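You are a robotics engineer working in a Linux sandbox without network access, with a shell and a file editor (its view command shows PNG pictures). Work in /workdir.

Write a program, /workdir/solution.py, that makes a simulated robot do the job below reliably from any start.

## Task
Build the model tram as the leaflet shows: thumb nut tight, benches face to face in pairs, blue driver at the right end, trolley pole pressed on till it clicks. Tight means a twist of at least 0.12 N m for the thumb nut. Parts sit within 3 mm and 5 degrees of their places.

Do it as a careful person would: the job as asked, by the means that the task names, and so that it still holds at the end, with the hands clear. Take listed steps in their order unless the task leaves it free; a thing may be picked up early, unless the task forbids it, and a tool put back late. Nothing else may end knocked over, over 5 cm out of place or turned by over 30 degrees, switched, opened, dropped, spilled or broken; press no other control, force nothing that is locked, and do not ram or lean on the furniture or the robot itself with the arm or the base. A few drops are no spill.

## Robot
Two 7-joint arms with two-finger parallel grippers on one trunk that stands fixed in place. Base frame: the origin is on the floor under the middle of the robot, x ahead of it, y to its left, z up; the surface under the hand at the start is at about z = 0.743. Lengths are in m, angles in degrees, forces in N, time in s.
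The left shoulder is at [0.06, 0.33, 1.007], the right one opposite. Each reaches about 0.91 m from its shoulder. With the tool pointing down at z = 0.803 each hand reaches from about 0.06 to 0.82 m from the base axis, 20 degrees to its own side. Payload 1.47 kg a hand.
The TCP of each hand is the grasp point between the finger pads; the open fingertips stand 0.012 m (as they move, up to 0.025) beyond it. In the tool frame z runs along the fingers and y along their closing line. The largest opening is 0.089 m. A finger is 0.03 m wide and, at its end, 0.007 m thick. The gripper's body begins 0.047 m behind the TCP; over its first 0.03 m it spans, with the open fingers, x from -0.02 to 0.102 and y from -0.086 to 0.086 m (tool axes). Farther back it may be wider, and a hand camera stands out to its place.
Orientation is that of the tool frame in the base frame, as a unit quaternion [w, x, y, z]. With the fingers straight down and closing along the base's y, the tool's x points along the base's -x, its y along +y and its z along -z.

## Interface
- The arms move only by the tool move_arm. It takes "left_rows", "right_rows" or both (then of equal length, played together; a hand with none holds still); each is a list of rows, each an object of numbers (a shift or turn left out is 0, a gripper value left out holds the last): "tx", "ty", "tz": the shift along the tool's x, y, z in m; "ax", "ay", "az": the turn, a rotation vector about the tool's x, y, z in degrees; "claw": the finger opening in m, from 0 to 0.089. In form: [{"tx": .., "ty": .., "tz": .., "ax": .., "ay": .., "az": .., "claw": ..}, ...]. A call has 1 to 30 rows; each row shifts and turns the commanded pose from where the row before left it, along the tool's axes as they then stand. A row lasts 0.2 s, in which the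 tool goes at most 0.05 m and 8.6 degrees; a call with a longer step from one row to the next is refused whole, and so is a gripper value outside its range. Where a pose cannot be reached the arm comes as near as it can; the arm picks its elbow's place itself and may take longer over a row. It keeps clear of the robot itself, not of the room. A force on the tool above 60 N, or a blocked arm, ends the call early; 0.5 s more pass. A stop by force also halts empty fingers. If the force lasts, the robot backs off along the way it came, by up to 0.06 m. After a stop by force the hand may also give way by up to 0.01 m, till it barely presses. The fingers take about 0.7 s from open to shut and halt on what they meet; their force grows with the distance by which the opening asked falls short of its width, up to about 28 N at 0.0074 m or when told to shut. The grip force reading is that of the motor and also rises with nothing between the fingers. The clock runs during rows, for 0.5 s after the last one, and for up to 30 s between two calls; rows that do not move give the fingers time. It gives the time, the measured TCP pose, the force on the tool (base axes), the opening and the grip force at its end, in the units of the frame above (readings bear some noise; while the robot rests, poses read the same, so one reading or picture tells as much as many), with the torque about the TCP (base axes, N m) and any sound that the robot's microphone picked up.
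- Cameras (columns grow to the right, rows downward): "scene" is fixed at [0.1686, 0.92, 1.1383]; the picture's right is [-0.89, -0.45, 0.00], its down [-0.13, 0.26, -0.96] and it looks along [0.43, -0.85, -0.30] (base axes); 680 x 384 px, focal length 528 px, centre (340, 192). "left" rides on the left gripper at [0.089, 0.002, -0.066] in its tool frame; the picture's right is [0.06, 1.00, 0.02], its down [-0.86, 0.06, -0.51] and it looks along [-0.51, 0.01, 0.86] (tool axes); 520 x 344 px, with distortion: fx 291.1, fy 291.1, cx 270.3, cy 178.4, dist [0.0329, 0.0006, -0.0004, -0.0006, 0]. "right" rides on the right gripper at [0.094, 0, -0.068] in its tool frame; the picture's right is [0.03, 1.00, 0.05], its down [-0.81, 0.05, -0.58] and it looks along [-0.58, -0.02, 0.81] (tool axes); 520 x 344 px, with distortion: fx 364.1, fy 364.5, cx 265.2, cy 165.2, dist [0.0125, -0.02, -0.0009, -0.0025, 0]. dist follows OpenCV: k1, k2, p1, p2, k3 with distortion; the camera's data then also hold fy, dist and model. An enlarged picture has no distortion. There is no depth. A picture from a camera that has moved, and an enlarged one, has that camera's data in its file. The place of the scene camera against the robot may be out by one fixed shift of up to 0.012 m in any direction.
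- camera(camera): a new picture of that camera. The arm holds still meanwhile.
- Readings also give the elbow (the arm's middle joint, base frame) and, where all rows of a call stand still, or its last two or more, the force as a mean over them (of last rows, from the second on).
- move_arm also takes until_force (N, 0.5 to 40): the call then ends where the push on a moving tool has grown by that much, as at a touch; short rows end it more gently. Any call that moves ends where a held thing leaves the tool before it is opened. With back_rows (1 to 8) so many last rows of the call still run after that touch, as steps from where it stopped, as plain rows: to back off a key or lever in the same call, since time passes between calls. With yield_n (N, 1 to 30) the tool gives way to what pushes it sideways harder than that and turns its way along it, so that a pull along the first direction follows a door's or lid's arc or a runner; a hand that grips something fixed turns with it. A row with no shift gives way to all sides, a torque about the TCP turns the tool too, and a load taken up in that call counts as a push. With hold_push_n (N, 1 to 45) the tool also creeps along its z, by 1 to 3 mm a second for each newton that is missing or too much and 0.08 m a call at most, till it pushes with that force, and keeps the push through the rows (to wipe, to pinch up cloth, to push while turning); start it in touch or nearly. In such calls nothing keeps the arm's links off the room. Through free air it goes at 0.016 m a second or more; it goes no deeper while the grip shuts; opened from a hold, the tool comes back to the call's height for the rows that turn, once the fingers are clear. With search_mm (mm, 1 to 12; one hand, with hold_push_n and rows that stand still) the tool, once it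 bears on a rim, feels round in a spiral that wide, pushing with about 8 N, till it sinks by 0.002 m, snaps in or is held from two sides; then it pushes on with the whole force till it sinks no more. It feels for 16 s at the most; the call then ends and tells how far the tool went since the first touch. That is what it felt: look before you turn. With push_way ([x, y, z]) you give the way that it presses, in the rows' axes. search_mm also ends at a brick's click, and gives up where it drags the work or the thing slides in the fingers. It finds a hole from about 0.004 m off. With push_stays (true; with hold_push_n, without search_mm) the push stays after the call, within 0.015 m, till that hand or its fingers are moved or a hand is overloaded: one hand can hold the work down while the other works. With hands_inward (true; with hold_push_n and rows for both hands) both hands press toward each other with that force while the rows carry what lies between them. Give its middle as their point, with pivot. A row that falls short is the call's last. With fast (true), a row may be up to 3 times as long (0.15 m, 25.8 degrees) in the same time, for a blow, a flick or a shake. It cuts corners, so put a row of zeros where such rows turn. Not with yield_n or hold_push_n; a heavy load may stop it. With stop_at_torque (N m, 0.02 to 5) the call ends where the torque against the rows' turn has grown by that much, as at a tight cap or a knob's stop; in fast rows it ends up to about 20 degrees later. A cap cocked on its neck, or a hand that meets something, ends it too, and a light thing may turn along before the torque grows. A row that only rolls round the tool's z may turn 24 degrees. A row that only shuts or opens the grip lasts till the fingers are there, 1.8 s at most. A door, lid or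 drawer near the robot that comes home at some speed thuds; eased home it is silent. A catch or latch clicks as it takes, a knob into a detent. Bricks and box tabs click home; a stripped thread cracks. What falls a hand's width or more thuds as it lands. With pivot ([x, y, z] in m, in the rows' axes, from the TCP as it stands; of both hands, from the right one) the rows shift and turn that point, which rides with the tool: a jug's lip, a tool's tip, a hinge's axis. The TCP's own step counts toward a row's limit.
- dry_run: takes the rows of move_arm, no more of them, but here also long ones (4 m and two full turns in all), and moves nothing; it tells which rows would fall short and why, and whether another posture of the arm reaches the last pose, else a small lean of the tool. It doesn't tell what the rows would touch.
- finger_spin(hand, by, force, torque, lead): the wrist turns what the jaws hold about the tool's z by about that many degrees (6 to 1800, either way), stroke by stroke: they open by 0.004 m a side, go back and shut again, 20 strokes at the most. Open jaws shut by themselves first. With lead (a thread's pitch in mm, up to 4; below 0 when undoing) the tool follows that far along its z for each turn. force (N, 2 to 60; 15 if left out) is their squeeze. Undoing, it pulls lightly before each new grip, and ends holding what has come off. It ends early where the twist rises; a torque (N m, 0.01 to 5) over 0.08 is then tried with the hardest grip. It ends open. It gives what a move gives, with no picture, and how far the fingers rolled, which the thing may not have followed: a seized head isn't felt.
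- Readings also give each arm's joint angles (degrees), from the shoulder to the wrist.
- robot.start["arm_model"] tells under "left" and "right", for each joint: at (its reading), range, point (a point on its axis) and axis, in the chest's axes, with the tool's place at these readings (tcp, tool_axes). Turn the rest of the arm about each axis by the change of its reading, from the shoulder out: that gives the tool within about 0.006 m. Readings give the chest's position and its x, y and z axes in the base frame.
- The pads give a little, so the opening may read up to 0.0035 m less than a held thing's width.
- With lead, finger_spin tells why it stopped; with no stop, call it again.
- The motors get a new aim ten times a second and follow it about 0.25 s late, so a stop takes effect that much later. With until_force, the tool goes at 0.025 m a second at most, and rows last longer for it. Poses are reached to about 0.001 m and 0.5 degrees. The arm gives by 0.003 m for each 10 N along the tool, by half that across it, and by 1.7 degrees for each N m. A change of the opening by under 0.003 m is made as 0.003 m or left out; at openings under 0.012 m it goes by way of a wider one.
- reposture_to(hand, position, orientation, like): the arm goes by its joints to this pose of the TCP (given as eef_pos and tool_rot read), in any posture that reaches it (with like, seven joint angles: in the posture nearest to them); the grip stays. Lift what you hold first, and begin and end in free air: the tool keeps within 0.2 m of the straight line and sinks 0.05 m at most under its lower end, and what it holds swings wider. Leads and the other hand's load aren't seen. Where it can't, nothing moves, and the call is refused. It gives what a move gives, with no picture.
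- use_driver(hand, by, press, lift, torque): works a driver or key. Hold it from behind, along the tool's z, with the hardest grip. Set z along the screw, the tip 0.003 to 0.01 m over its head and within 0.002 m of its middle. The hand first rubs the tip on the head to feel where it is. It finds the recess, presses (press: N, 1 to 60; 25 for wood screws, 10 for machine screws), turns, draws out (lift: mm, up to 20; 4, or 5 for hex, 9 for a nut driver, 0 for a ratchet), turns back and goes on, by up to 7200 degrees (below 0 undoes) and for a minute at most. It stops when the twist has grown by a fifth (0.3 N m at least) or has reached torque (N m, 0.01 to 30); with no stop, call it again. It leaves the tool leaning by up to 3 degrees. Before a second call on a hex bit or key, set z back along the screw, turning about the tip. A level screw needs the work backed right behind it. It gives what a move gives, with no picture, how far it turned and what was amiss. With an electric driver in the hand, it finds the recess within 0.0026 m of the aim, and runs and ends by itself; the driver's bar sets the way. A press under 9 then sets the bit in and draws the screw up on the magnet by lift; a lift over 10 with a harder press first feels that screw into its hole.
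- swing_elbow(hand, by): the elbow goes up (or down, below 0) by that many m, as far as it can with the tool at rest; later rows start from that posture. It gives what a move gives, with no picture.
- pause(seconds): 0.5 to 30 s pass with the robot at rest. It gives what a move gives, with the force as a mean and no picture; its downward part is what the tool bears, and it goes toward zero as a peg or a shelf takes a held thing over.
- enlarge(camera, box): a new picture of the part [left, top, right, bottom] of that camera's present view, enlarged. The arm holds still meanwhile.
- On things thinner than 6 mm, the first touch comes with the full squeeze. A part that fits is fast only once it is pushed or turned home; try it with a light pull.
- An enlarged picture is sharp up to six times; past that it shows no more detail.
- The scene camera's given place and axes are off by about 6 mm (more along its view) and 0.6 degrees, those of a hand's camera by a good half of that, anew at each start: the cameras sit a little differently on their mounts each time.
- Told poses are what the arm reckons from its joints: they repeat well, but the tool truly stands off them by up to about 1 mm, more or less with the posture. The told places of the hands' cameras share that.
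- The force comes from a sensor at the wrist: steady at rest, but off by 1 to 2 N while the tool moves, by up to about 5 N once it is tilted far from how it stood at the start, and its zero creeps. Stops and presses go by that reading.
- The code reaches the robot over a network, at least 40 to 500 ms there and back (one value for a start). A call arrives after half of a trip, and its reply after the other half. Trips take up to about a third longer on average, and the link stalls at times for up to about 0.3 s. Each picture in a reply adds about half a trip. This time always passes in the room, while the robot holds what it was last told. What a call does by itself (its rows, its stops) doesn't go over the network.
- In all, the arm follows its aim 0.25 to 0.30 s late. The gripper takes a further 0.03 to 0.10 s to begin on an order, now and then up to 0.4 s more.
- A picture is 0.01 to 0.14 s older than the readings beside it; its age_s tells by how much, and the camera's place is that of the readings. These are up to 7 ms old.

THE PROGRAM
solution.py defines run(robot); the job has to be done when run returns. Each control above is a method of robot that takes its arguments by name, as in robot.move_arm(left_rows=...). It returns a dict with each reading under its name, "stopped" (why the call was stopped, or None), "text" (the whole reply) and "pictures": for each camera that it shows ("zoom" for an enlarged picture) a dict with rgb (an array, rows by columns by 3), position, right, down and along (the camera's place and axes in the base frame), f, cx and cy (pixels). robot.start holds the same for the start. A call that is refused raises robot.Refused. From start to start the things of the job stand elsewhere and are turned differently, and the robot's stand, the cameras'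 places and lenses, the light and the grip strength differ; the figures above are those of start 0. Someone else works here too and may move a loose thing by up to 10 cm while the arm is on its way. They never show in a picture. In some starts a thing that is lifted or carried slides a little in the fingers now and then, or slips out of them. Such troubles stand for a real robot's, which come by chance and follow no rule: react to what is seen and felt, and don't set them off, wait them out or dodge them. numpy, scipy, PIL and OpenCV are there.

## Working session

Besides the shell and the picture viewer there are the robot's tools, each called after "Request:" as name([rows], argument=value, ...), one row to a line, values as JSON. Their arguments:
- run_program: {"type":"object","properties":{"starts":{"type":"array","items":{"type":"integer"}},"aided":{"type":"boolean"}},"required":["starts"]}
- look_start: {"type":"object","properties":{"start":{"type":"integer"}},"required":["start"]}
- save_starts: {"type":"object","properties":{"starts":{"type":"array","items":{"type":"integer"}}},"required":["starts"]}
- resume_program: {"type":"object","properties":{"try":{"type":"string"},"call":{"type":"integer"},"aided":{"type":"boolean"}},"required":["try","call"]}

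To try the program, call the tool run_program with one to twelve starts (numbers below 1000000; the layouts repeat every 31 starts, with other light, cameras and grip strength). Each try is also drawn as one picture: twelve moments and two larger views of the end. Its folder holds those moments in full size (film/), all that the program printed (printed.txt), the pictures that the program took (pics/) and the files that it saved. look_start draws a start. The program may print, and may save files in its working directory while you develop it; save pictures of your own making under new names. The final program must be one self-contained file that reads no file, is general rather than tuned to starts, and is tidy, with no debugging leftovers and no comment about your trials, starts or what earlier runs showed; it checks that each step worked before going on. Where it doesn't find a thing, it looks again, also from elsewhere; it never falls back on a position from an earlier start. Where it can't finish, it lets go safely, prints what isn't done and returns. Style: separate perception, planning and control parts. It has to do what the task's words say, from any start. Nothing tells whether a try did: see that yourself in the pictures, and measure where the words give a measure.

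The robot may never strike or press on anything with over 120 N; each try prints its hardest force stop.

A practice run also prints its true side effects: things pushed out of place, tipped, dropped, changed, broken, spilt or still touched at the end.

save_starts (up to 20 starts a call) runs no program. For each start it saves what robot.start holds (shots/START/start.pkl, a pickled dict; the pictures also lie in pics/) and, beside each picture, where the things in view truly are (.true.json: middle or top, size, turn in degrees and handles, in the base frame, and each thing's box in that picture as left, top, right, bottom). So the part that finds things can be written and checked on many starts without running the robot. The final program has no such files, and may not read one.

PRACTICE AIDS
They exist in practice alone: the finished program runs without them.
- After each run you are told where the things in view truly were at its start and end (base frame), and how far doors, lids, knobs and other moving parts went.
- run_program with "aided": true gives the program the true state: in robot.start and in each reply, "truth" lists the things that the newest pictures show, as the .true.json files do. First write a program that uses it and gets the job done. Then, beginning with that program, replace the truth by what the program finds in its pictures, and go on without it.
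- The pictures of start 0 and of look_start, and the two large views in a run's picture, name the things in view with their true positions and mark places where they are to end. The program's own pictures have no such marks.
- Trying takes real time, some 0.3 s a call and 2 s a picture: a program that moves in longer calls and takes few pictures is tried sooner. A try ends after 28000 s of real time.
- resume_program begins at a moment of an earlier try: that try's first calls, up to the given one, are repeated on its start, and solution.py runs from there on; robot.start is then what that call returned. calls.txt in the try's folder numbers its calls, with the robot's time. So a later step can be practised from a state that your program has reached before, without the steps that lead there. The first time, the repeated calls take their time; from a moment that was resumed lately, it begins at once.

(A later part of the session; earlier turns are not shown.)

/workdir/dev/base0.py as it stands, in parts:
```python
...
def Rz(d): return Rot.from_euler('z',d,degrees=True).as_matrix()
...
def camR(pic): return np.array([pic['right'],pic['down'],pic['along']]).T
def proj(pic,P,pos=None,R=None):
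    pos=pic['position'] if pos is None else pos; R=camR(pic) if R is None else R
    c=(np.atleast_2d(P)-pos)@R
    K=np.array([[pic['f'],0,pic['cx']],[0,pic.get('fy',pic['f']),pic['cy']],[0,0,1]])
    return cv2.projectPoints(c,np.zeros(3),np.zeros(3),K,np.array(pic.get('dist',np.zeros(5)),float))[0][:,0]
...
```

View /workdir/dev/v/a.png

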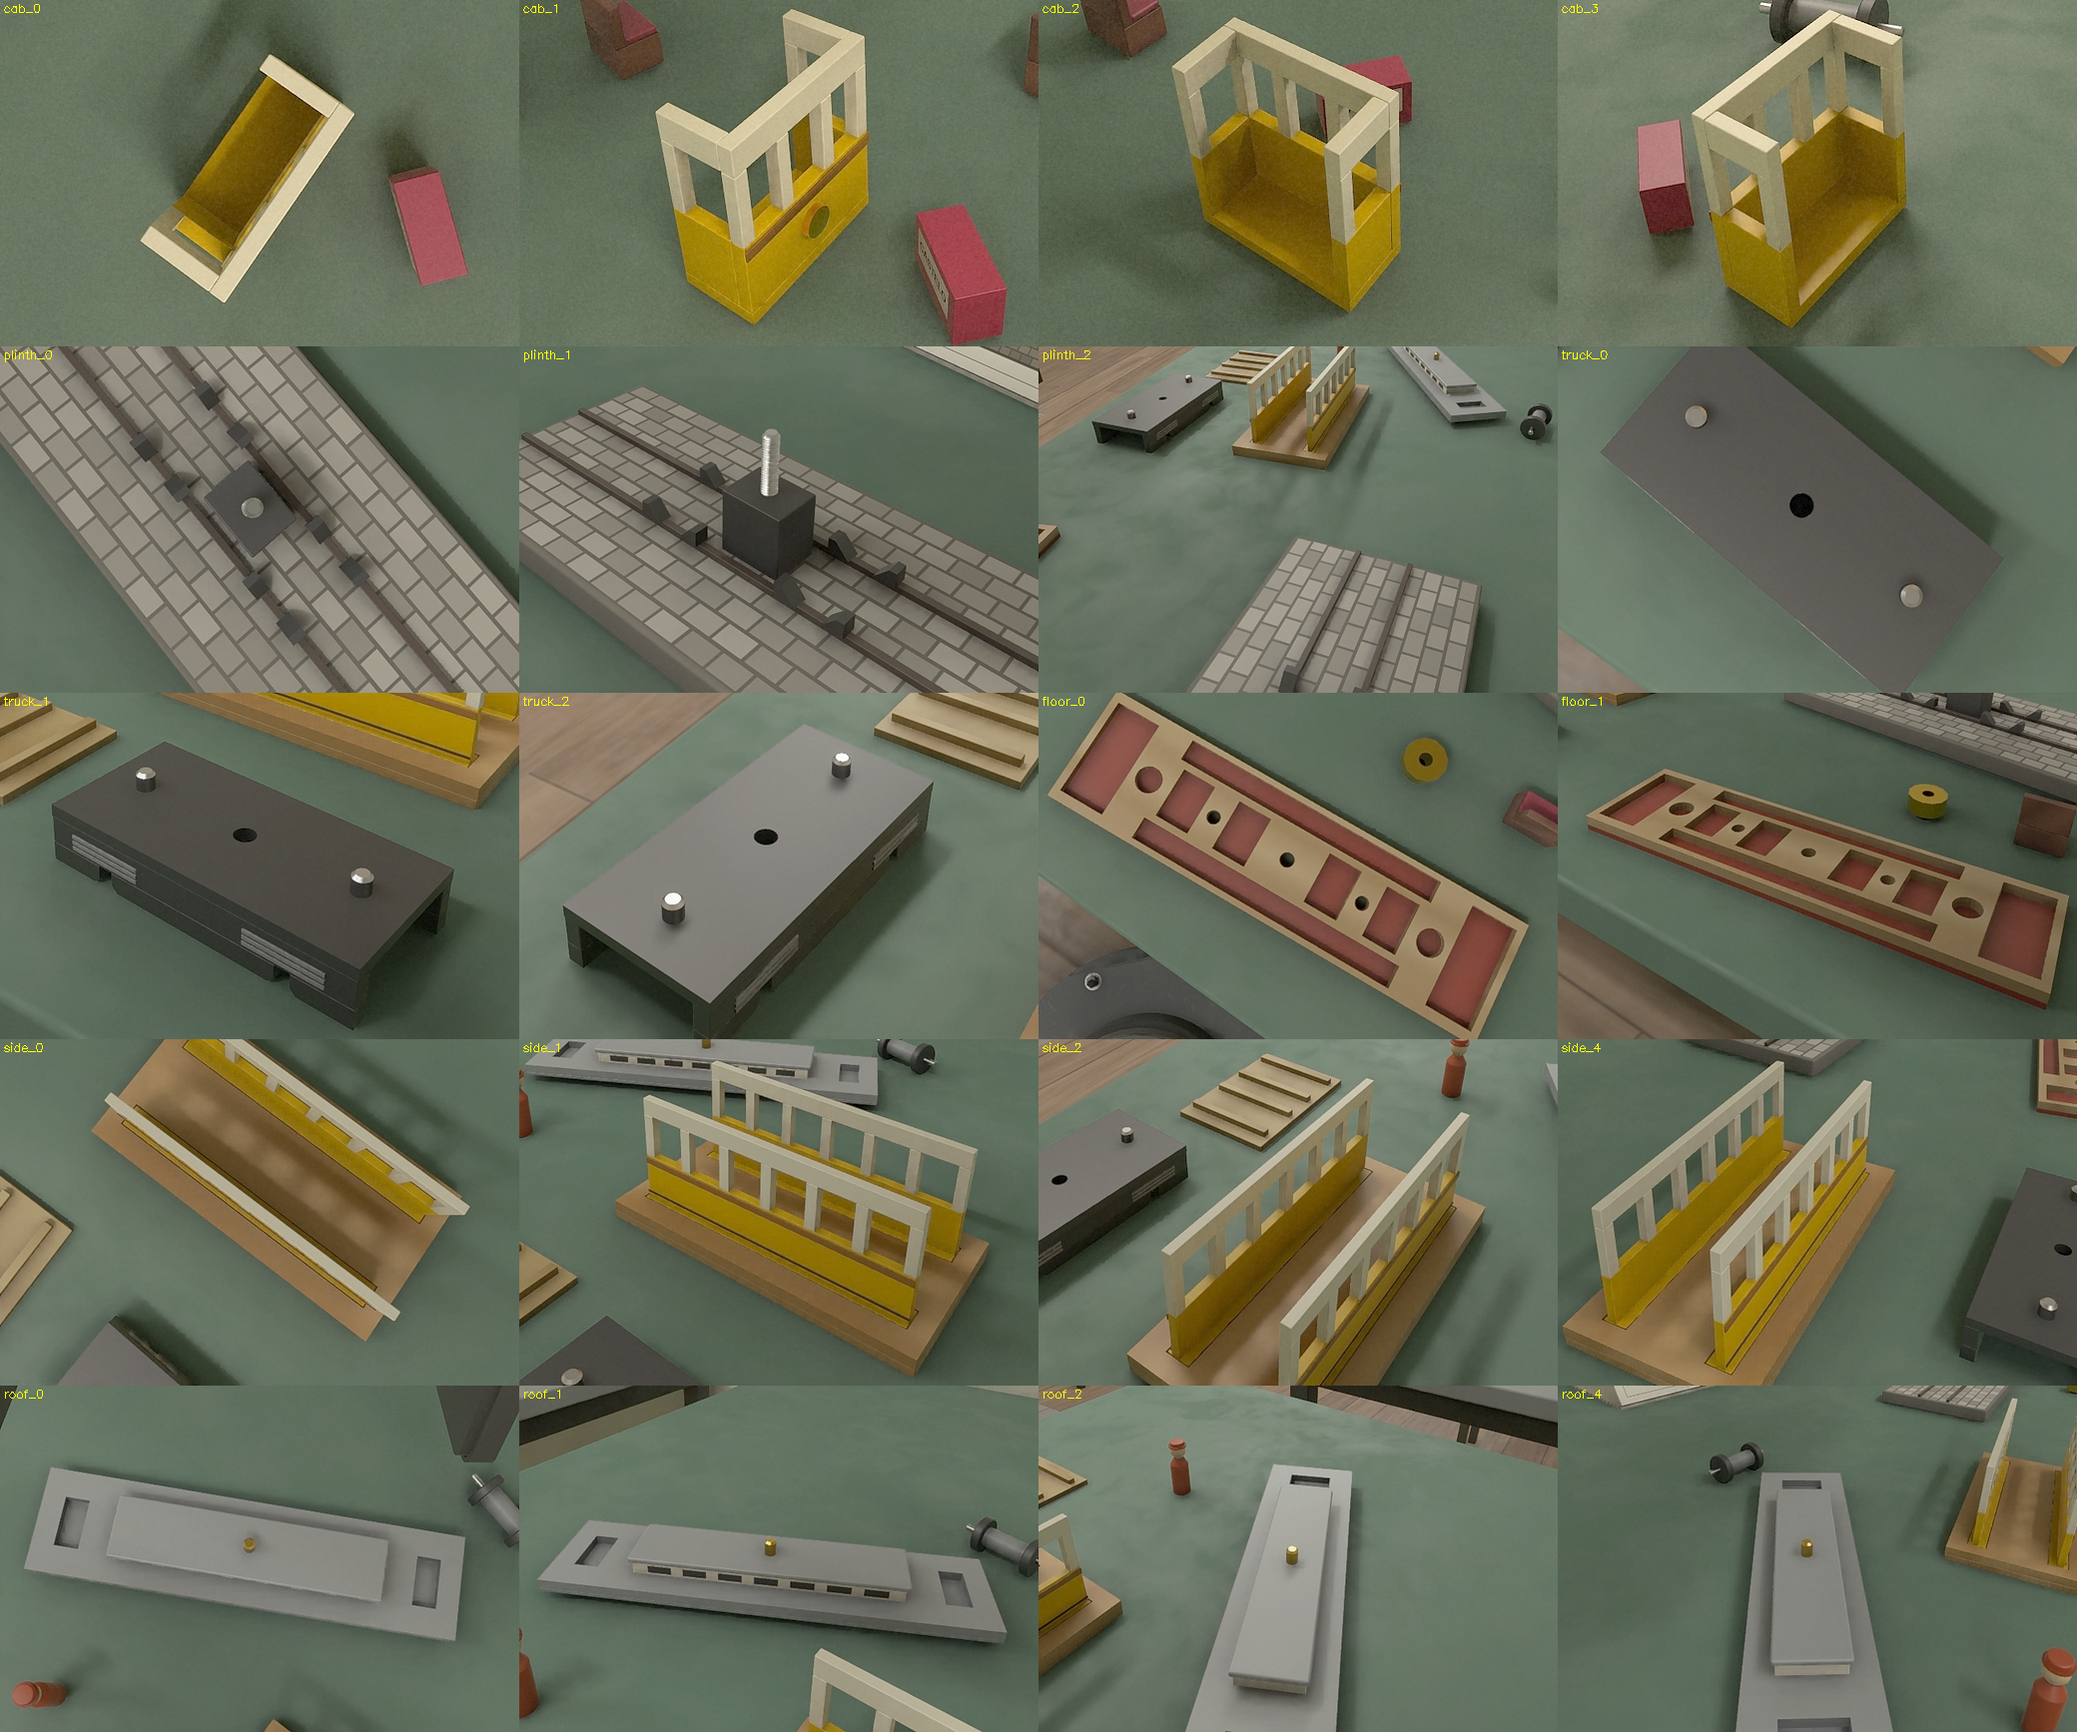

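```bash
cd /workdir; cat > dev/ortho.py <<'E'
import sys; sys.path.insert(0,'/workdir/dev')
from base0 import *
def ortho(pic,c,yaw,z,xr,yr,s=6,U=None,Vv=None,grid=10):
    xs=np.arange(xr[0]*s,xr[1]*s)/s/1000; ys=np.arange(yr[1]*s,yr[0]*s,-1)/s/1000
    X,Y=np.meshgrid(xs,ys); R=Rz(yaw)
    U=R[:,0] if U is None else U; Vv=R[:,1] if Vv is None else Vv
    P=np.array([c[0],c[1],z])+X[...,None]*U+Y[...,None]*Vv
    cc=(P-pic['position'])@camR(pic)
    u=cc[...,0]/cc[...,2]*pic['f']+pic['cx']-.5; v=cc[...,1]/cc[...,2]*pic['f']+pic['cy']-.5
    im=cv2.remap(pic['rgb'][...,::-1],u.astype('f4'),v.astype('f4'),cv2.INTER_CUBIC)
    im=(255*(im/255.)**.6).astype('u1')
    for x in range(xr[0],xr[1]):
        px=int((x-xr[0])*s); L=12 if x%10==0 else 7 if x%5==0 else 3
        for y0 in (0,int(yr[1]*s)): cv2.line(im,(px,y0),(px,y0+L),(255,255,0),1)
        if x%grid==0: cv2.putText(im,str(x),(px-8,24),0,0.35,(255,255,0),1)
    for y in range(yr[0],yr[1]):
        py=int((yr[1]-y)*s); L=12 if y%10==0 else 7 if y%5==0 else 3
        for x0 in (0,int(-xr[0]*s)): cv2.line(im,(x0,py),(x0+L,py),(255,255,0),1)
        if y%grid==0: cv2.putText(im,str(y),(14,py+3),0,0.35,(255,255,0),1)
    return im
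if __name__=='__main__':
    D='/workdir/runs/007_start4/'
    L=lambda n: pickle.load(open(D+n+'.pkl','rb'))
    a=ortho(L('floor_0'),[.41,.018],-90,.748,(-120,120),(-35,35),7)
    b=ortho(L('roof_0'),[.666,.43],-69,.753,(-120,120),(-35,35),7)
    c=ortho(L('plinth_0'),[.609,-.002],78,.756,(-60,60),(-35,35),7)
    d=ortho(L('truck_0'),[.428,.285],-99,.760,(-60,60),(-35,35),7)
    cv2.imwrite('/workdir/dev/v/a.png',np.vstack([a,b,np.hstack([c,d])]))
E
python3 dev/ortho.py
```

```text
(no output)
```

View /workdir/dev/v/a.png

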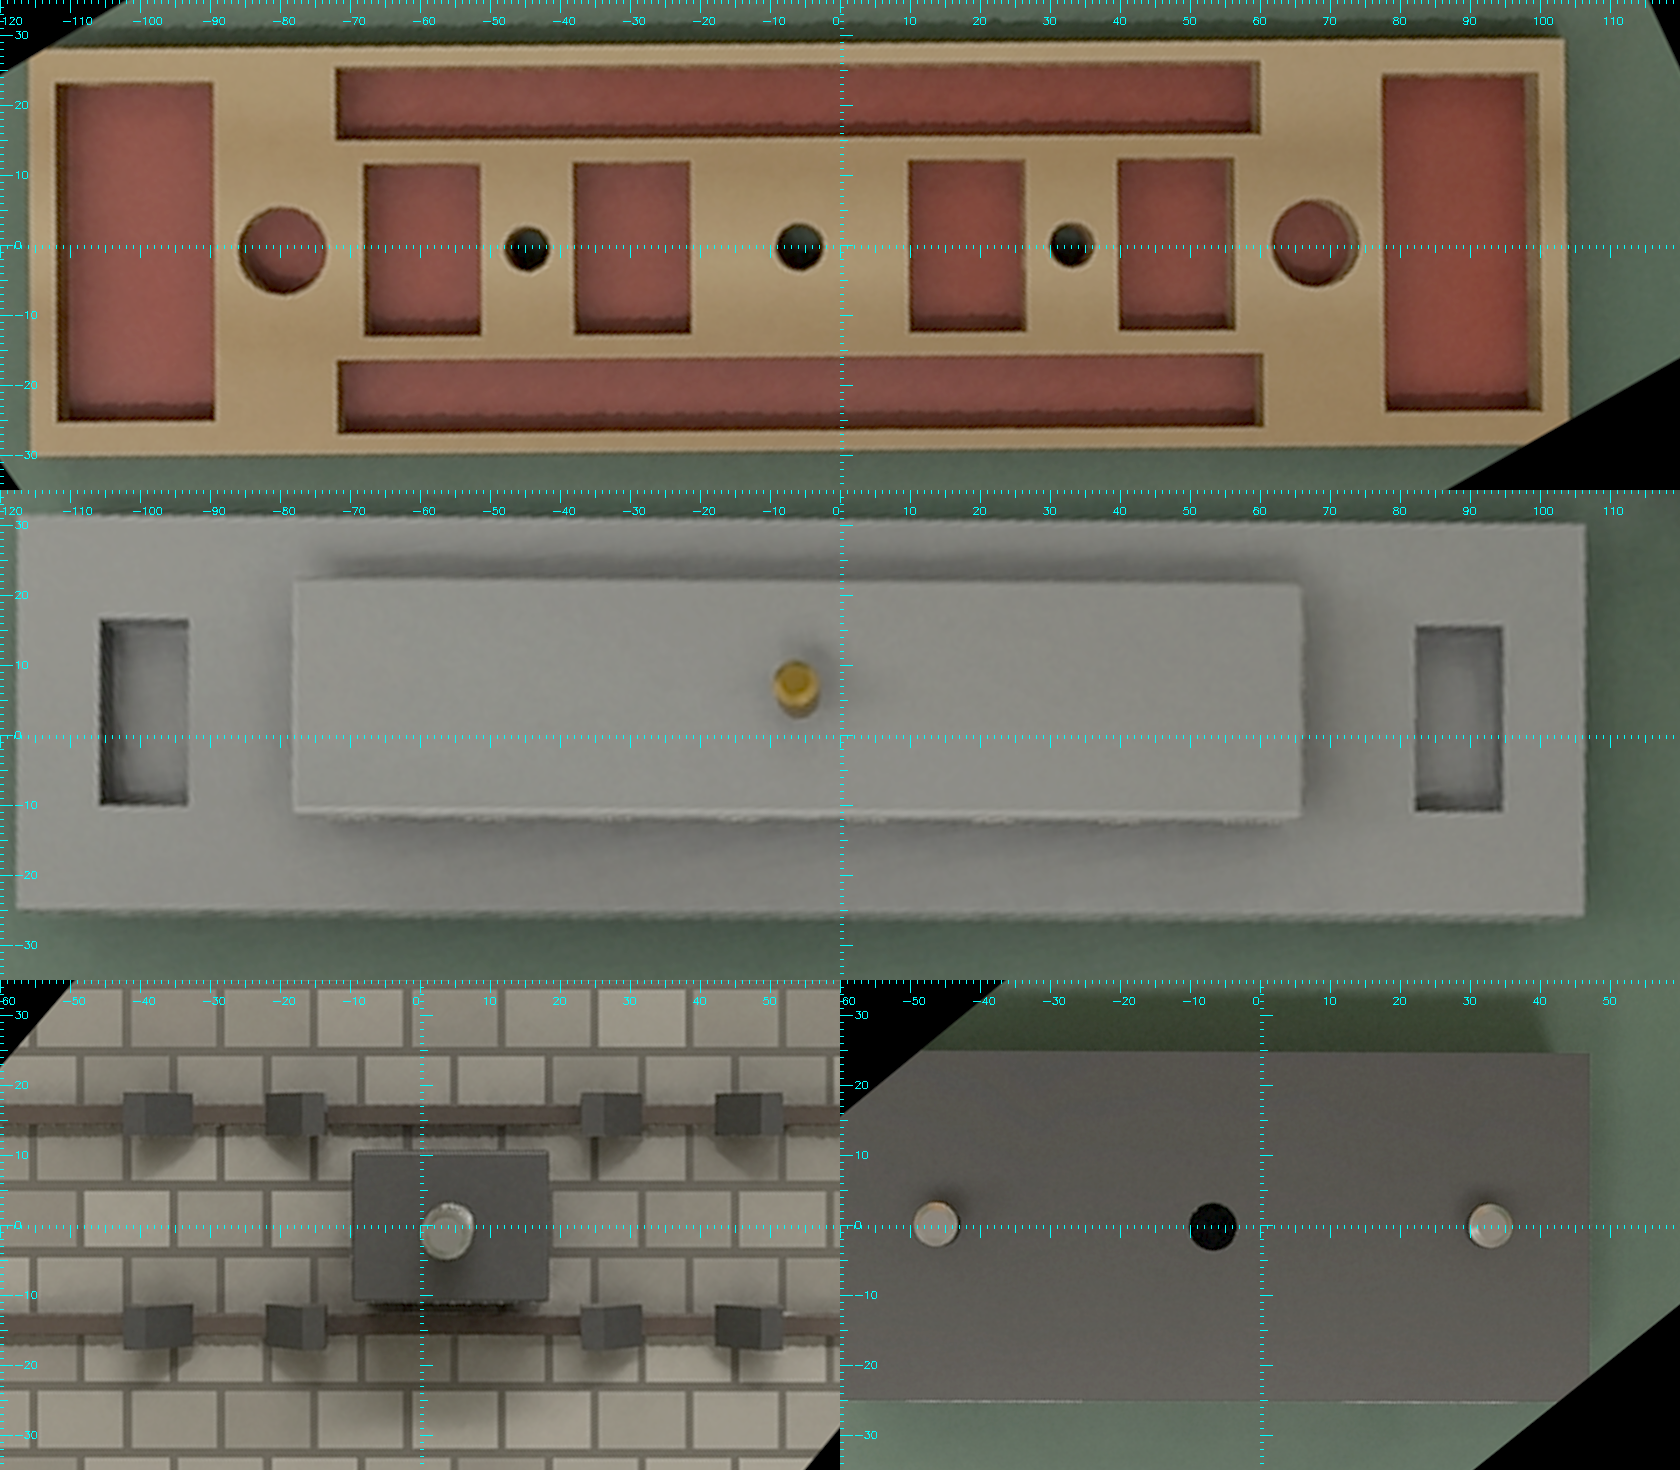

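```bash
cd /workdir; mkdir -p src; cat > src/a_geometry.py <<'E'
"""Builds the model tram of the leaflet with two arms and their hand cameras.

Lengths are in mm and angles in degrees; poses are 4 x 4 matrices in the base frame.
The parts: geometry, the kit's shapes, perception, planning, control, and the job itself.
"""
import itertools

import cv2
import numpy as np
from scipy.optimize import least_squares
from scipy.spatial import ConvexHull
from scipy.spatial.transform import Rotation


# ======================================================================================
# Geometry
# ======================================================================================

X, Y, Z = np.eye(3)


def shift(x=0.0, y=0.0, z=0.0):
    pose = np.eye(4)
    pose[:3, 3] = x, y, z
    return pose


def turn(rotvec):
    pose = np.eye(4)
    pose[:3, :3] = cv2.Rodrigues(np.radians(np.asarray(rotvec, float)))[0]
    return pose


def rotvec_of(pose):
    return Rotation.from_matrix(pose[:3, :3]).as_rotvec(degrees=True)


def inv(pose):
    out = np.eye(4)
    out[:3, :3] = pose[:3, :3].T
    out[:3, 3] = -pose[:3, 3] @ pose[:3, :3]
    return out


def apply(pose, points):
    return np.asarray(points, float) @ pose[:3, :3].T + pose[:3, 3]


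def nudge(pose, step, about=None):
    """The pose shifted by step[:3] and turned by step[3:] (outer axes) about a point."""
    about = pose[:3, 3] if about is None else about
    return shift(*(about + step[:3])) @ turn(step[3:]) @ shift(*-about) @ pose


def gap(pose, origin, point=(0, 0, 0)):
    """The step that takes origin to pose, turning about a point that rides on them."""
    return np.r_[apply(pose, point) - apply(origin, point), rotvec_of(pose @ inv(origin))]


def norm(v):
    return np.linalg.norm(v, axis=-1)


def unit(v):
    return v / np.maximum(norm(v), 1e-12)[..., None]


def wrap(angle):
    return (angle + 180.0) % 360.0 - 180.0


def heading(v):
    return np.degrees(np.arctan2(v[1], v[0]))


def angle_between(a, b):
    return np.degrees(np.arccos(np.clip(unit(a) @ unit(b), -1, 1)))


def swing(a, b):
    """The rotation vector that turns direction a into direction b."""
    axis = np.cross(a, b)
    if norm(axis) < 1e-9:
        axis = np.cross(a, X if abs(a[0]) < 0.9 else Y)
    return unit(axis) * angle_between(a, b)


class Solid:
    """A convex piece of a shape; without a paint it is cut out of the other pieces."""

    def __init__(self, points, paint):
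        self.points, self.paint = np.asarray(points, float), paint

    def moved(self, pose):
        return Solid(apply(pose, self.points), self.paint)

    def faces_and_edges(self):
        hull = ConvexHull(self.points)
        same = np.abs(hull.equations[:, None] - hull.equations[None]).max(2) < 1e-6
        kept, face = np.unique(same.argmax(1), return_inverse=True)
        edges = [(*np.delete(corners, k), face[i], face[j])
                 for i, (corners, others) in enumerate(zip(hull.simplices, hull.neighbors))
                 for k, j in enumerate(others) if face[i] < face[j]]
        return hull.equations[kept], np.array(edges)


def span(extent):
    return (-extent / 2, extent / 2) if np.isscalar(extent) else extent


def block(xs, ys, zs, paint=None, at=(0, 0)):
    """A box; each extent is a (from, to) pair or a centred size."""
    return Solid(np.array(list(itertools.product(span(xs), span(ys), span(zs)))) + (*at, 0), paint)


def lathe(profile, paint=None, at=(0, 0), sides=16):
    """A round piece about z from (diameter, z) pairs."""
    a = np.arange(sides) * 2 * np.pi / sides
    ring = np.c_[np.cos(a), np.sin(a), 0 * a] * np.pi / sides / np.sin(np.pi / sides) / 2
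    return Solid(np.vstack([ring * d + (*at, z) for d, z in profile]), paint)


def rod(diameter, zs, paint=None, at=(0, 0), sides=16):
    return lathe([(diameter, z) for z in span(zs)], paint, at, sides)


class Shape:
    """A rigid thing made of convex pieces: it can be hit by rays and knows its edges."""

    def __init__(self, solids):
        self.solids = solids = sorted(solids, key=lambda s: s.paint is None)
        self.paints = np.array([PAINT[s.paint] for s in solids if s.paint])
        planes, edges = zip(*[s.faces_and_edges() for s in solids])
        self.first = np.cumsum([0] + [len(p) for p in planes])
        offsets = np.cumsum([0] + [len(s.points) for s in solids])
        self.planes = np.vstack(planes)
        self.vertices = np.vstack([s.points for s in solids])
        self.edges = np.vstack([e + (v, v, f, f) for e, v, f in zip(edges, offsets, self.first)])
        self.hollow = self.edges[:, 2] >= self.first[len(self.paints)]
        self.smooth = (self.planes[self.edges[:, 2], :3] * self.planes[self.edges[:, 3], :3]).sum(1) > 0.85
        points = self.vertices[:offsets[len(self.paints)]]
        self.hull = points[ConvexHull(points).vertices]
        self.low, self.high = points.min(0), points.max(0)
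        self.middle = (self.low + self.high) / 2
        self.radius = norm(self.hull - self.middle).max()

    def cast(self, eye, rays):
        """Distance, surface normal and paint where unit rays from one eye first hit."""
        depth, normal, paint = np.full(len(rays), np.inf), np.zeros((len(rays), 3)), np.zeros(len(rays), int)
        slabs = (np.array([self.low, self.high])[:, None] - eye) / (rays + 1e-12)
        near = np.flatnonzero(np.maximum(slabs.min(0).max(1), 0) < slabs.max(0).min(1))
        if not len(near):
            return depth, normal, paint
        slope = (self.planes[:, :3] @ rays[near].T + 1e-12).astype(np.float32)
        reach = -(self.planes @ np.r_[eye, 1]).astype(np.float32)[:, None] / slope
        entry, leave = np.where(slope < 0, reach, -np.inf), np.where(slope > 0, reach, np.inf)
        ranges = list(zip(self.first, self.first[1:]))
        t_in = np.array([entry[a:b].max(0) for a, b in ranges])
        t_out = np.array([leave[a:b].min(0) for a, b in ranges])
        count = len(self.paints)
        t = t_in[:count]
        for cut in range(count, len(ranges)):
            t = np.where((t > t_in[cut] - 0.01) & (t < t_out[cut]), t_out[cut], t)
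        t = np.where((t < t_out[:count] - 0.01) & (t > 0), t, np.inf)
        best = t.min(0)
        hit = np.isfinite(best)
        plane = (reach[:, hit] == best[hit]).argmax(0)
        depth[near], paint[near] = best, self.paints[t.argmin(0)]
        normal[near[hit]] = self.planes[plane, :3] * -np.sign(slope[plane, np.flatnonzero(hit)])[:, None]
        return depth, normal, paint

    def outline(self, eye):
        """The edges that may show from an eye, as pairs of vertex numbers."""
        facing = (self.planes @ np.r_[eye, 1] > 0)[self.edges[:, 2:]]
        sharp = ~self.smooth & (facing.any(1) | self.hollow)
        return self.edges[sharp | (~self.hollow & (facing[:, 0] != facing[:, 1])), :2]

    def distance(self, points):
        """A lower bound of each point's distance from the pieces, below zero inside."""
        count = len(self.paints)
        planes = self.planes[:self.first[count]]
        height = planes[:, :3] @ points.T + planes[:, 3:]
        return np.min([height[a:b].max(0) for a, b in zip(self.first[:count], self.first[1:])], 0)


class Body:
    """A shape at a pose."""

    def __init__(self, kind, pose, shape=None):
        self.kind, self.pose, self.shape = kind, pose, shape or SHAPES[kind]

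    def at(self, pose):
        return Body(self.kind, pose, self.shape)

    @property
    def middle(self):
        return apply(self.pose, self.shape.middle)

    @property
    def hull(self):
        return apply(self.pose, self.shape.hull)


def cast(bodies, eye, rays):
    """Distance, normal, paint and body number (-1 for none) of each ray's first hit."""
    depth, normal = np.full(len(rays), 1e5), np.tile(Z, (len(rays), 1))
    paint, owner = np.full(len(rays), PAINT['table']), np.full(len(rays), -1)
    for number, body in enumerate(bodies):
        rotation = body.pose[:3, :3]
        d, n, p = body.shape.cast(apply(inv(body.pose), eye), rays @ rotation)
        first = d < depth
        depth[first], normal[first], paint[first], owner[first] = d[first], n[first] @ rotation.T, p[first], number
    return depth, normal, paint, owner
E
cat > dev/models0.py <<'E'
COLOURS = {
    'table': (60, 85, 62), 'red': (140, 38, 35), 'blue': (35, 55, 120), 'brown': (85, 42, 26),
    'yellow': (175, 125, 12), 'cream': (190, 180, 150), 'brass': (140, 102, 22), 'wood': (170, 125, 72),
    'black': (36, 35, 35), 'grey': (100, 100, 100), 'steel': (140, 140, 135), 'cobble': (115, 110, 100),
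    'kerb': (65, 60, 55), 'white': (190, 188, 180), 'skin': (190, 150, 115), 'finger': (30, 30, 30),
}
PAINT = {name: number for number, name in enumerate(COLOURS)}
ENDS=(-1,1)
ALONG_Y=turn((-90,0,0)); ALONG_X=turn((0,90,0))
def m_floor(h1=4,h2=8,b1=24,b2=54,bx=16.6,by=24.6,fx=74,fd=12.6,cx=95,cw=22.6,cl=48.6,sy=21,sw=10.6,sl=132.6,px=39,pd=6.6,hd=6.6,W=58):
    s=[block(220,W,(0,h1),'red'),block(220,W,(h1,h2),'wood'),rod(hd,(0,h2))]
    for e in ENDS:
        s+=[block(bx,by,(h1,h2),at=(e*b1,0)),block(bx,by,(h1,h2),at=(e*b2,0)),rod(fd,(h1,h2),at=(e*fx,0)),block(cw,cl,(h1,h2),at=(e*cx,0)),block(sl,sw,(h1,h2),at=(0,e*sy)),rod(pd,(0,h2),at=(e*px,0))]
    return s
def m_wheelset(d=22,w0=12.5,w1=17.5,a=14,p=4,L=52):
    return [x.moved(shift(z=11)@ALONG_Y) for x in [rod(d,(w0,w1),'black',sides=20),rod(d,(-w1,-w0),'black',sides=20),rod(a,2*w0,'grey'),rod(p,L,'steel')]]
def m_bench(h=13,c=15.5,t=4,H=29,D=16,W=24,cw=23,cd=7.5):
    return [block(D,W,(0,h),'brown'),block((-D/2,-D/2+t),W,(h,H),'brown'),block((-D/2+t,cd),cw,(h,c),'red')]
def m_driver(paint='blue',d=12,h=24,nd=7,nh=28,hd=10,hz=32.5,cd=10.8,c0=35,c1=39,ct=9):
    return [lathe([(d,0),(d,h),(nd,nh)],paint),lathe([(hd*.5,nh),(hd*.87,hz-hd/4),(hd,hz),(hd*.87,c0)],'skin'),lathe([(cd,c0),(ct,c1)],paint)]
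def m_box(a=12,b=26,c=16,lw=22,l0=5,l1=14):
    return [block(a,b,(0,c),'red'),block(a+.2,lw,(l0,l1),'white')]
def m_nut(d=20.4,h=12,hole=6.6):
    return [rod(d,(0,h),'brass',sides=12),rod(hole,(0,h))]
def m_cab(t=4,h=28,top=48,H=56,fl=4,D=22,W=48,mx=7.5,mw=4,s0=24,s1=27,lz=16,ld=9,ll=1.5):
    x=D/2;y=W/2
    s=[block(D,W,(0,fl),'yellow'),block((x-t,x),W,(0,h),'yellow'),block((x-t,x),W,(top,H),'cream'),block((x,x+.4),W,(s0,s1),'brown'),rod(ld,(x,x+ll),'brass').moved(shift(z=lz)@ALONG_X)]
    for e in ENDS:
        a=(0,e*(y-t/2))
        s+=[block(D,t,(0,h),'yellow',a),block(D,t,(top,H),'cream',a),block((x-t,x),t,(h,top),'cream',a),block((-x,t-x),t,(h,top),'cream',a),block((x-t,x),mw,(h,top),'cream',(0,e*mx))]
    return s
def m_side(t=4,h=28,top=48,H=56,L=132,pw=4,pitch=21.33,s0=24,s1=27,oy=0,fw=10,fh=4):
    a=(0,oy)
    return [block(132,fw,(0,fh),'yellow'),block(L,t,(fh,h),'yellow',a),block(L,t,(top,H),'cream',a),block(L,(-t/2-.4,0),(s0,s1),'brown',a)]+[block(pw,t,(h,top),'cream',(k*pitch,oy)) for k in range(-3,4)]
def m_truck(h=21,t=4,w=5,px=39,pd=6,H=26,L=108,W=50,hd=6.6,ph=24.5,pt=4):
    s=[block(L,W,(h-t,h),'black'),rod(hd,(h-t,h))]
    for e in ENDS: s+=[block(L,w,(0,h-t),'black',(0,e*(W-w)/2)),rod(pd,(h,ph),'black',(e*px,0)),lathe([(pd,ph),(pt,H)],'steel',(e*px,0))]
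    return s
def m_plinth(h=12,ry=15,rw=2.6,rh=14.5,bx=26,by=20,bh=39,pd=6,H=64,L=260,W=110,wx=33,c0=5.5,c1=11,c2=14,ch=20,cw=6):
    s=[block(L,W,(0,h-.01),'kerb'),block(L,W,(h-.02,h),'cobble'),block(bx,by,(h,bh),'black'),lathe([(pd,bh),(pd,H-1.5),(4,H)],'steel')]
    for e in ENDS:
        s+=[block(L,rw,(h,rh),'kerb',(0,e*ry))]
        for f in ENDS:
            for g in ENDS:
                s+=[Solid([(f*wx+g*x,e*ry+k*cw/2,z) for x,z in((c0,h),(c0,rh),(c1,ch),(c2,ch),(c2,h)) for k in ENDS],'black')]
    return s
def m_roof(z0=4,z1=12,L=224,W=56,px=94,pw=12.6,pl=26.6,pz=8,cl=134,cw=28,z2=20,tl=138,tw=32,z3=23,sd=6,H=31):
    return [block(120,36,(0,z0),'grey'),block(L,W,(z0,z1),'grey'),block(cl,cw,(z1,z2),'cream'),block(tl,tw,(z2,z3),'grey'),lathe([(sd,z3),(sd,H-1.5),(4,H)],'brass')]+[block(pw,pl,(pz,z1),at=(e*px,0)) for e in ENDS]
def m_pole(d=22,h=14,hole=6.4,z0=14,ang=30,L=72,rd=2.6,wd=6,ww=3):
    arm=shift(z=z0)@turn((0,-(90-ang),0))
    return [rod(d,(0,h),'black',sides=20),rod(hole,(0,9)),rod(rd,(0,L),'brass',sides=12).moved(arm),rod(wd,ww,'brass',sides=12).moved(arm@shift(z=L)@ALONG_Y)]
def m_pad(a=40,b=50,h=6,pd=6,H=14):
    return [block(a,b,(0,h),'wood'),rod(pd,(h,H),'wood')]
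def m_rack(a=150,b=70,h=8):
    return [block(a,b,(0,h),'wood')]+[block(132.6,10.6,(4,h),at=(0,e*22)) for e in ENDS]
MAKERS={k[2:]:v for k,v in list(globals().items()) if k.startswith('m_')}
SHAPES={k:Shape(v()) for k,v in MAKERS.items()}
SHAPES['passenger']=Shape(m_driver('red'))
E
cat > src/c_fit.py <<'E'


# ======================================================================================
# Perception: fitting known shapes to the edges in pictures
# ======================================================================================

def tint(rgb):
    """Two colour ratios that shading leaves alone and a colour cast only shifts."""
    r, g, b = np.moveaxis(np.log(np.asarray(rgb, np.float32) + 10), -1, 0)
    return np.stack([r - g, (r + g) / 2 - b], -1)


TINTS = tint(list(COLOURS.values()))
ON_TABLE = np.array([20, 20, 0.01, 0.01, 0.01, 30])
ANY_POSE = np.array([20, 20, 20, 30, 30, 30.0])


class View:
    """A picture without distortion, its camera's pose, and the fingers that stand in it."""

    def __init__(self, picture, pose, fingers=()):
        self.rgb, self.pose, self.fingers = picture['rgb'], pose, list(fingers)
        self.f, self.centre = picture['f'], np.array([picture['cx'], picture['cy']]) - 0.5
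        self.size = np.array(self.rgb.shape[1::-1])
        self.soft = cv2.GaussianBlur(self.rgb.astype(np.float32), (0, 0), 0.7)

    @property
    def eye(self):
        return self.pose[:3, 3]

    def project(self, points):
        local = apply(inv(self.pose), points)
        return local[..., :2] / np.maximum(local[..., 2:], 1) * self.f + self.centre

    def rays(self, pixels):
        flat = (np.asarray(pixels) - self.centre) / self.f
        return unit(np.concatenate([flat, np.ones_like(flat[..., :1])], -1) @ self.pose[:3, :3].T)

    def on_level(self, pixels, z):
        rays = self.rays(pixels)
        return self.eye + rays * (z - self.eye[2]) / np.minimum(rays[..., 2:], -1e-3)

    def shows(self, pixels, margin=0):
        return ((pixels >= margin) & (pixels <= self.size - 1 - margin)).all(-1)

    def sample(self, pixels, image=None):
        pixels = np.asarray(pixels, np.float32)
        return cv2.remap(self.soft if image is None else image, pixels[..., 0], pixels[..., 1],
                         cv2.INTER_LINEAR, borderMode=cv2.BORDER_REPLICATE)

    def pixel_size(self, point):
        return (point - self.eye) @ self.pose[:3, 2] / self.f


class Trace:
    """Points on a body's visible edges, and the picture's edges found across each of them."""

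    def __init__(self, view, body, others, reach, count=500):
        self.view, self.pixel = view, max(view.pixel_size(body.middle), 0.02)
        self._pick_points(body, count)
        self._keep_visible(body, others)
        self.reach = int(np.clip(reach / self.pixel, 4, 70))
        if len(self.points):
            self._find_edges()

    def _keep(self, good):
        for name in ('points', 'pixels', 'across', 'source'):
            setattr(self, name, getattr(self, name)[good])

    def _pick_points(self, body, count):
        view, shape = self.view, body.shape
        edges = shape.outline(apply(inv(body.pose), view.eye))
        ends = view.project(apply(body.pose, shape.vertices[edges]))
        length = np.minimum(norm(ends[:, 1] - ends[:, 0]), 1500)
        total = np.cumsum(length)
        marks = np.arange(1, total[-1], np.clip(total[-1] / (3 * count), 2, 12))
        edge = np.searchsorted(total, marks)
        share = (1 - (total[edge] - marks) / length[edge])[:, None]
        self.source = np.c_[edges[edge], share]
        self.points = shape.vertices[edges[edge, 0]] * (1 - share) + shape.vertices[edges[edge, 1]] * share
        self.pixels = view.project(apply(body.pose, self.points))
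        self.across = unit(ends[edge, 1] - ends[edge, 0])[:, ::-1] * (1, -1)
        self._keep(view.shows(self.pixels, 3))

    def _keep_visible(self, body, others):
        view, count = self.view, len(self.points)
        aside = self.across * np.clip(0.25 / self.pixel, 1, 2.5)
        rays = view.rays(np.vstack([self.pixels - aside, self.pixels + aside]))
        depth, normal, paint, owner = (a.reshape(2, count, *a.shape[1:])
                                       for a in cast([body, *others, *view.fingers], view.eye, rays))
        behind = depth - norm(apply(body.pose, self.points) - view.eye)
        slack = 1.2 + 2 * self.pixel
        seen = ((np.abs(behind) < slack) & (owner == 0)).any(0) & ((behind > -slack) | (owner == 0)).all(0)
        seen &= behind.max(0) > -slack / 2
        painted = paint[0] != paint[1]
        good = seen & (painted | ((normal[0] * normal[1]).sum(1) < 0.8) | (np.ptp(depth, axis=0) > 4))
        self.contrast = (TINTS[paint[1]] - TINTS[paint[0]])[good]
        self.weight = np.where(painted, 1.0, 0.5)[good]
        self._keep(good)

    def _find_edges(self):
        steps = np.arange(-self.reach - 2, self.reach + 3)
        line = self.pixels[:, None] + steps[:, None] * self.across[:, None]
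        along = (self.across[:, ::-1] * (1, -1))[:, None]
        colour = np.mean([self.view.sample(line + k * along) for k in (-2, -1, 0, 1, 2)], 0)
        rise = norm(colour[:, 2:] - colour[:, :-2])
        before, here, after = rise[:, :-2], rise[:, 1:-1], rise[:, 2:]
        hue = tint(colour)
        miss = norm(hue[:, 4:] - hue[:, :-4] - 0.85 * self.contrast[:, None])
        agrees = np.exp(-0.5 * (miss / (0.2 + 0.35 * norm(self.contrast))[:, None]) ** 2)
        clear = (here / (3 + 0.06 * colour[:, 2:-2].mean(2))) ** 2
        score = clear / (1 + clear) * (0.1 + 0.9 * agrees) * ((here > before) & (here >= after))
        place = steps[2:-2] + np.clip((after - before) / np.maximum(4 * here - 2 * before - 2 * after, 1e-6), -.5, .5)
        best = np.argsort(-score, 1)[:, :6]
        self.score, self.offset = np.take_along_axis(score, best, 1), np.take_along_axis(place, best, 1)

    def travel(self, pose):
        """How many pixels each point has moved across its edge with the body at a pose."""
        return ((self.view.project(apply(pose, self.points)) - self.pixels) * self.across).sum(1)

    def slopes(self, pose, about):
        """Each point's travel for a unit step of the body, in each of its six freedoms."""
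        points = apply(pose, self.points)
        local = apply(inv(self.view.pose), points)
        pull = np.c_[self.across, -(self.across * local[:, :2]).sum(1) / local[:, 2]] * (self.view.f / local[:, 2:])
        pull = pull @ self.view.pose[:3, :3].T
        return np.c_[pull, np.radians(np.cross(points - about, pull))]

    def match(self, pose, blur):
        """For each point, the way to the edges near it and how much they count."""
        way = self.offset - self.travel(pose)[:, None]
        near = self.score * np.exp(-0.5 * (way / blur) ** 2)
        total = near.sum(1)
        sharp = near ** 2
        return (sharp * way).sum(1) / (sharp.sum(1) + 1e-12), self.weight * total / (total + 0.25)

    def support(self, pose):
        way = self.offset - self.travel(pose)[:, None]
        blur = max(1.2, 0.25 / self.pixel)
        return (np.minimum(1, self.score * 1.6) * np.exp(-0.5 * (way / blur) ** 2)).max(1)


class Fit:
    """A body's pose as fitted to views; quality is the share of its edges that were found."""

    def __init__(self, body, views, others=(), freedom=ON_TABLE, reach=4.0, axes=np.eye(3)):
        self.body, self.views, self.others = body.at(body.pose), views, others
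        self.start, self.axes = body.pose, np.kron(np.eye(2), axes)
        self.freedom = np.asarray(freedom, float)
        self.stiffness = self.axes @ np.diag(self.freedom ** -2) @ self.axes.T
        self.quality, self.count, self.knowledge = 0.0, 0, self.stiffness
        while self._trace(reach):
            if reach > 1.0:
                self._sweep(reach)
            self._settle(reach)
            if reach <= 1.0:
                self._judge()
                break
            reach = max(1.0, reach / 3)

    @property
    def pose(self):
        return self.body.pose

    def _trace(self, reach):
        traces = [Trace(view, self.body, self.others, 1.3 * reach) for view in self.views]
        self.traces = [t for t in traces if len(t.points) >= 12]
        return bool(self.traces)

    def _sweep(self, reach):
        """Tries many small steps at once and takes the one that lays most edges on edges."""
        limit = np.minimum(2 * self.freedom, np.repeat([reach, min(15, np.degrees(reach / self.body.shape.radius))], 3))
        slopes = [t.slopes(self.pose, self.body.middle) @ self.axes for t in self.traces]
        draws = np.random.default_rng(0).uniform(-1, 1, (1200, 6)) * limit
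        draws[0] = 0
        best = np.zeros(6)
        for scale in (1, 0.3):
            steps = np.clip(best + draws * scale, -limit, limit)
            total = np.zeros(len(steps))
            for t, slope in zip(self.traces, slopes):
                some = np.arange(0, len(slope), 1 + len(slope) // 300)
                blur = max(1.0, 0.2 * scale * reach / t.pixel)
                grid = np.arange(-t.reach - 1, t.reach + 2)
                field = (t.score[some, :, None] * np.exp(-0.5 * ((t.offset[some, :, None] - grid) / blur) ** 2)).max(1)
                field[:, [0, -1]] = 0
                cell = np.clip(np.rint(slope[some] @ steps.T).astype(int) + t.reach + 1, 0, len(grid) - 1)
                total += t.weight[some] @ np.take_along_axis(field, cell, 1) / t.weight[some].sum()
            best = steps[np.argmax(total - 0.004 * ((steps / limit) ** 2).sum(1))]
        self.body.pose = nudge(self.pose, self.axes @ best, self.body.middle)

    def _settle(self, reach):
        for share in (0.3, 0.25, 0.2, 0.15, 0.15, 0.12, 0.12, 0.12):
            middle = self.body.middle
            matrix = self.stiffness.copy()
            pull = -self.stiffness @ gap(self.pose, self.start, self.body.shape.middle)
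            for t in self.traces:
                way, weight = t.match(self.pose, max(1.0, share * min(reach, 3) / t.pixel, 0.2 / t.pixel))
                slope = t.slopes(self.pose, middle)
                weight = weight * min(1, 60 / len(way)) / max(0.7, 0.12 / t.pixel) ** 2
                matrix += slope.T @ (slope * weight[:, None])
                pull += slope.T @ (way * weight)
            self.body.pose = nudge(self.pose, np.linalg.solve(matrix, pull), middle)
            self.knowledge = matrix

    def _judge(self):
        found = sum(t.weight @ t.support(self.pose) for t in self.traces)
        self.quality = found / sum(t.weight.sum() for t in self.traces)
        self.count = sum(len(t.points) for t in self.traces)
E
cat > dev/lib.py <<'E'
import sys, pickle, glob, time, os
np_files=os.environ.get('SRC')
def _load(files):
    for f in files: exec(compile(open(f).read(),f,'exec'),globals())
if os.path.exists('/workdir/src/b_kit.py') and not os.environ.get('M0'): _load(sorted(glob.glob('/workdir/src/*.py')))
else: _load(['/workdir/src/a_geometry.py','/workdir/dev/models0.py','/workdir/src/c_fit.py'])
np.set_printoptions(precision=2,suppress=True,linewidth=200)
def campose(pic):
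    P=np.eye(4); U,_,Vt=np.linalg.svd(np.array([pic['right'],pic['down'],pic['along']]).T); P[:3,:3]=U@Vt; P[:3,3]=np.array(pic['position'])*1000; return P
def overlay(view,bodies,others=(),scale=2,text=''):
    im=(255*(view.rgb[...,::-1]/255.)**.6).astype('u1'); im=cv2.resize(im,None,fx=scale,fy=scale,interpolation=cv2.INTER_CUBIC)
    for b in bodies:
        fing=view.fingers; view.fingers=[f for f in fing if f is not b]
        t=Trace(view,b,[o for o in [*bodies,*others] if o is not b],1.3); view.fingers=fing
        if not len(t.points): continue
        s=t.support(b.pose)
        for p,q in zip(t.pixels,s):
            x,y=np.rint((p+.5)*scale-.5).astype(int); im[y:y+1+(scale>1),x:x+1+(scale>1)]=(0,255,0) if q>.5 else (255,0,255)
    cv2.putText(im,text,(3,12),0,0.45,(0,255,255),1)
    return im
def sheet(ims,cols,name='a'):
    H=max(i.shape[0] for i in ims); W=max(i.shape[1] for i in ims)
    ims=[np.pad(i,((0,H-i.shape[0]),(0,W-i.shape[1]),(0,0))) for i in ims]
    while len(ims)%cols: ims.append(ims[0]*0)
    cv2.imwrite('/workdir/dev/v/'+name+'.png',np.vstack([np.hstack(ims[i:i+cols]) for i in range(0,len(ims),cols)]))
E
cat > dev/t1.py <<'E'
from lib import *
D='/workdir/runs/007_start4/'
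def V(n):
    p=pickle.load(open(D+n+'.pkl','rb')); v=View(p,campose(p)); v.pic=p; return v
P=lambda x,y,yaw,z=740: shift(x,y,z)@turn((0,0,yaw))
items=[('floor','floor',P(410,18,-90)),('truck','truck',P(428,285,-99)),('plinth','plinth',P(609,-2,78)),('roof','roof',P(666,430,-69)),('side','side',P(531,309,-97,744)),('cab','cab',P(524,-315,173)),('bench','bench',P(614,-362,-112)),('wheel','wheelset',P(481,-238,98)),('box','box',P(478,-321,-137)),('driver','driver',P(436,-196,0))]
if __name__=='__main__':
  ims=[]
  for n,k,pose in items:
    for i in (0,1):
        v=V(f'{n}_{i}'); t=time.time()
        f=Fit(Body(k,pose),[v],freedom=[10,10,3,.3,.3,2],reach=9)
        print(n,i,gap(f.pose,pose),round(f.quality,2),f.count,round(time.time()-t,2))
        ims.append(overlay(v,[f.body],scale=1))
  sheet(ims,4)
E
cd dev; python3 t1.py
```

```text
floor 0 [-0.17  5.89 -0.4   0.17 -0.03  0.43] 0.87 1172 0.08
floor 1 [-0.24  4.58  1.98  0.01 -0.01  0.62] 0.76 1125 0.05
truck 0 [ 0.97  6.78 -1.41  0.15  0.04 -0.16] 0.92 559 0.04
truck 1 [ 2.08  5.51  0.56  0.58 -0.11  0.53] 0.71 736 0.05
plinth 0 [ 0.11  5.08 -0.26  0.32  0.35 -0.05] 0.82 734 0.04
plinth 1 [ 9.21  9.04 -3.48  0.8   0.49  0.89] 0.68 817 0.04
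roof 0 [ 0.43  6.07  1.16  0.23 -0.33 -0.29] 0.91 780 0.04
roof 1 [1.21 5.42 3.35 0.01 0.42 0.08] 0.68 911 0.04
side 0 [ 0.86  5.78 -0.8  -0.06 -0.69  0.34] 0.73 802 0.04
side 1 [-1.41  4.51  2.24 -0.1   0.47  0.13] 0.44 1194 0.05
cab 0 [ 1.29 -1.6   2.53 -0.41  0.11 -0.7 ] 0.84 479 0.04
cab 1 [ 1.21 -0.77  1.75 -0.52 -0.29 -1.44] 0.66 1045 0.06
bench 0 [ 1.71 -0.88  3.53 -0.48  0.2  -0.45] 0.82 834 0.06
bench 1 [ 2.07 -3.58 -0.74 -0.71  0.39 -1.01] 0.86 780 0.06
wheel 0 [ 2.02 -0.05 -0.27  0.01 -0.2  -0.05] 0.69 617 0.05
wheel 1 [ 1.05 -0.17  1.01 -0.    0.27  1.03] 0.68 677 0.05
box 0 [ 1.74 -1.75  6.84  0.02  0.02 -0.78] 0.87 370 0.03
box 1 [ 0.83 -0.32  3.15  0.01 -0.02 -1.12] 0.92 449 0.04
driver 0 [ 1.65  0.89 -0.53  0.07  0.17 -0.8 ] 0.64 204 0.03
driver 1 [ 0.47  0.18  2.41 -0.46 -0.07  0.75] 0.81 402 0.03
```

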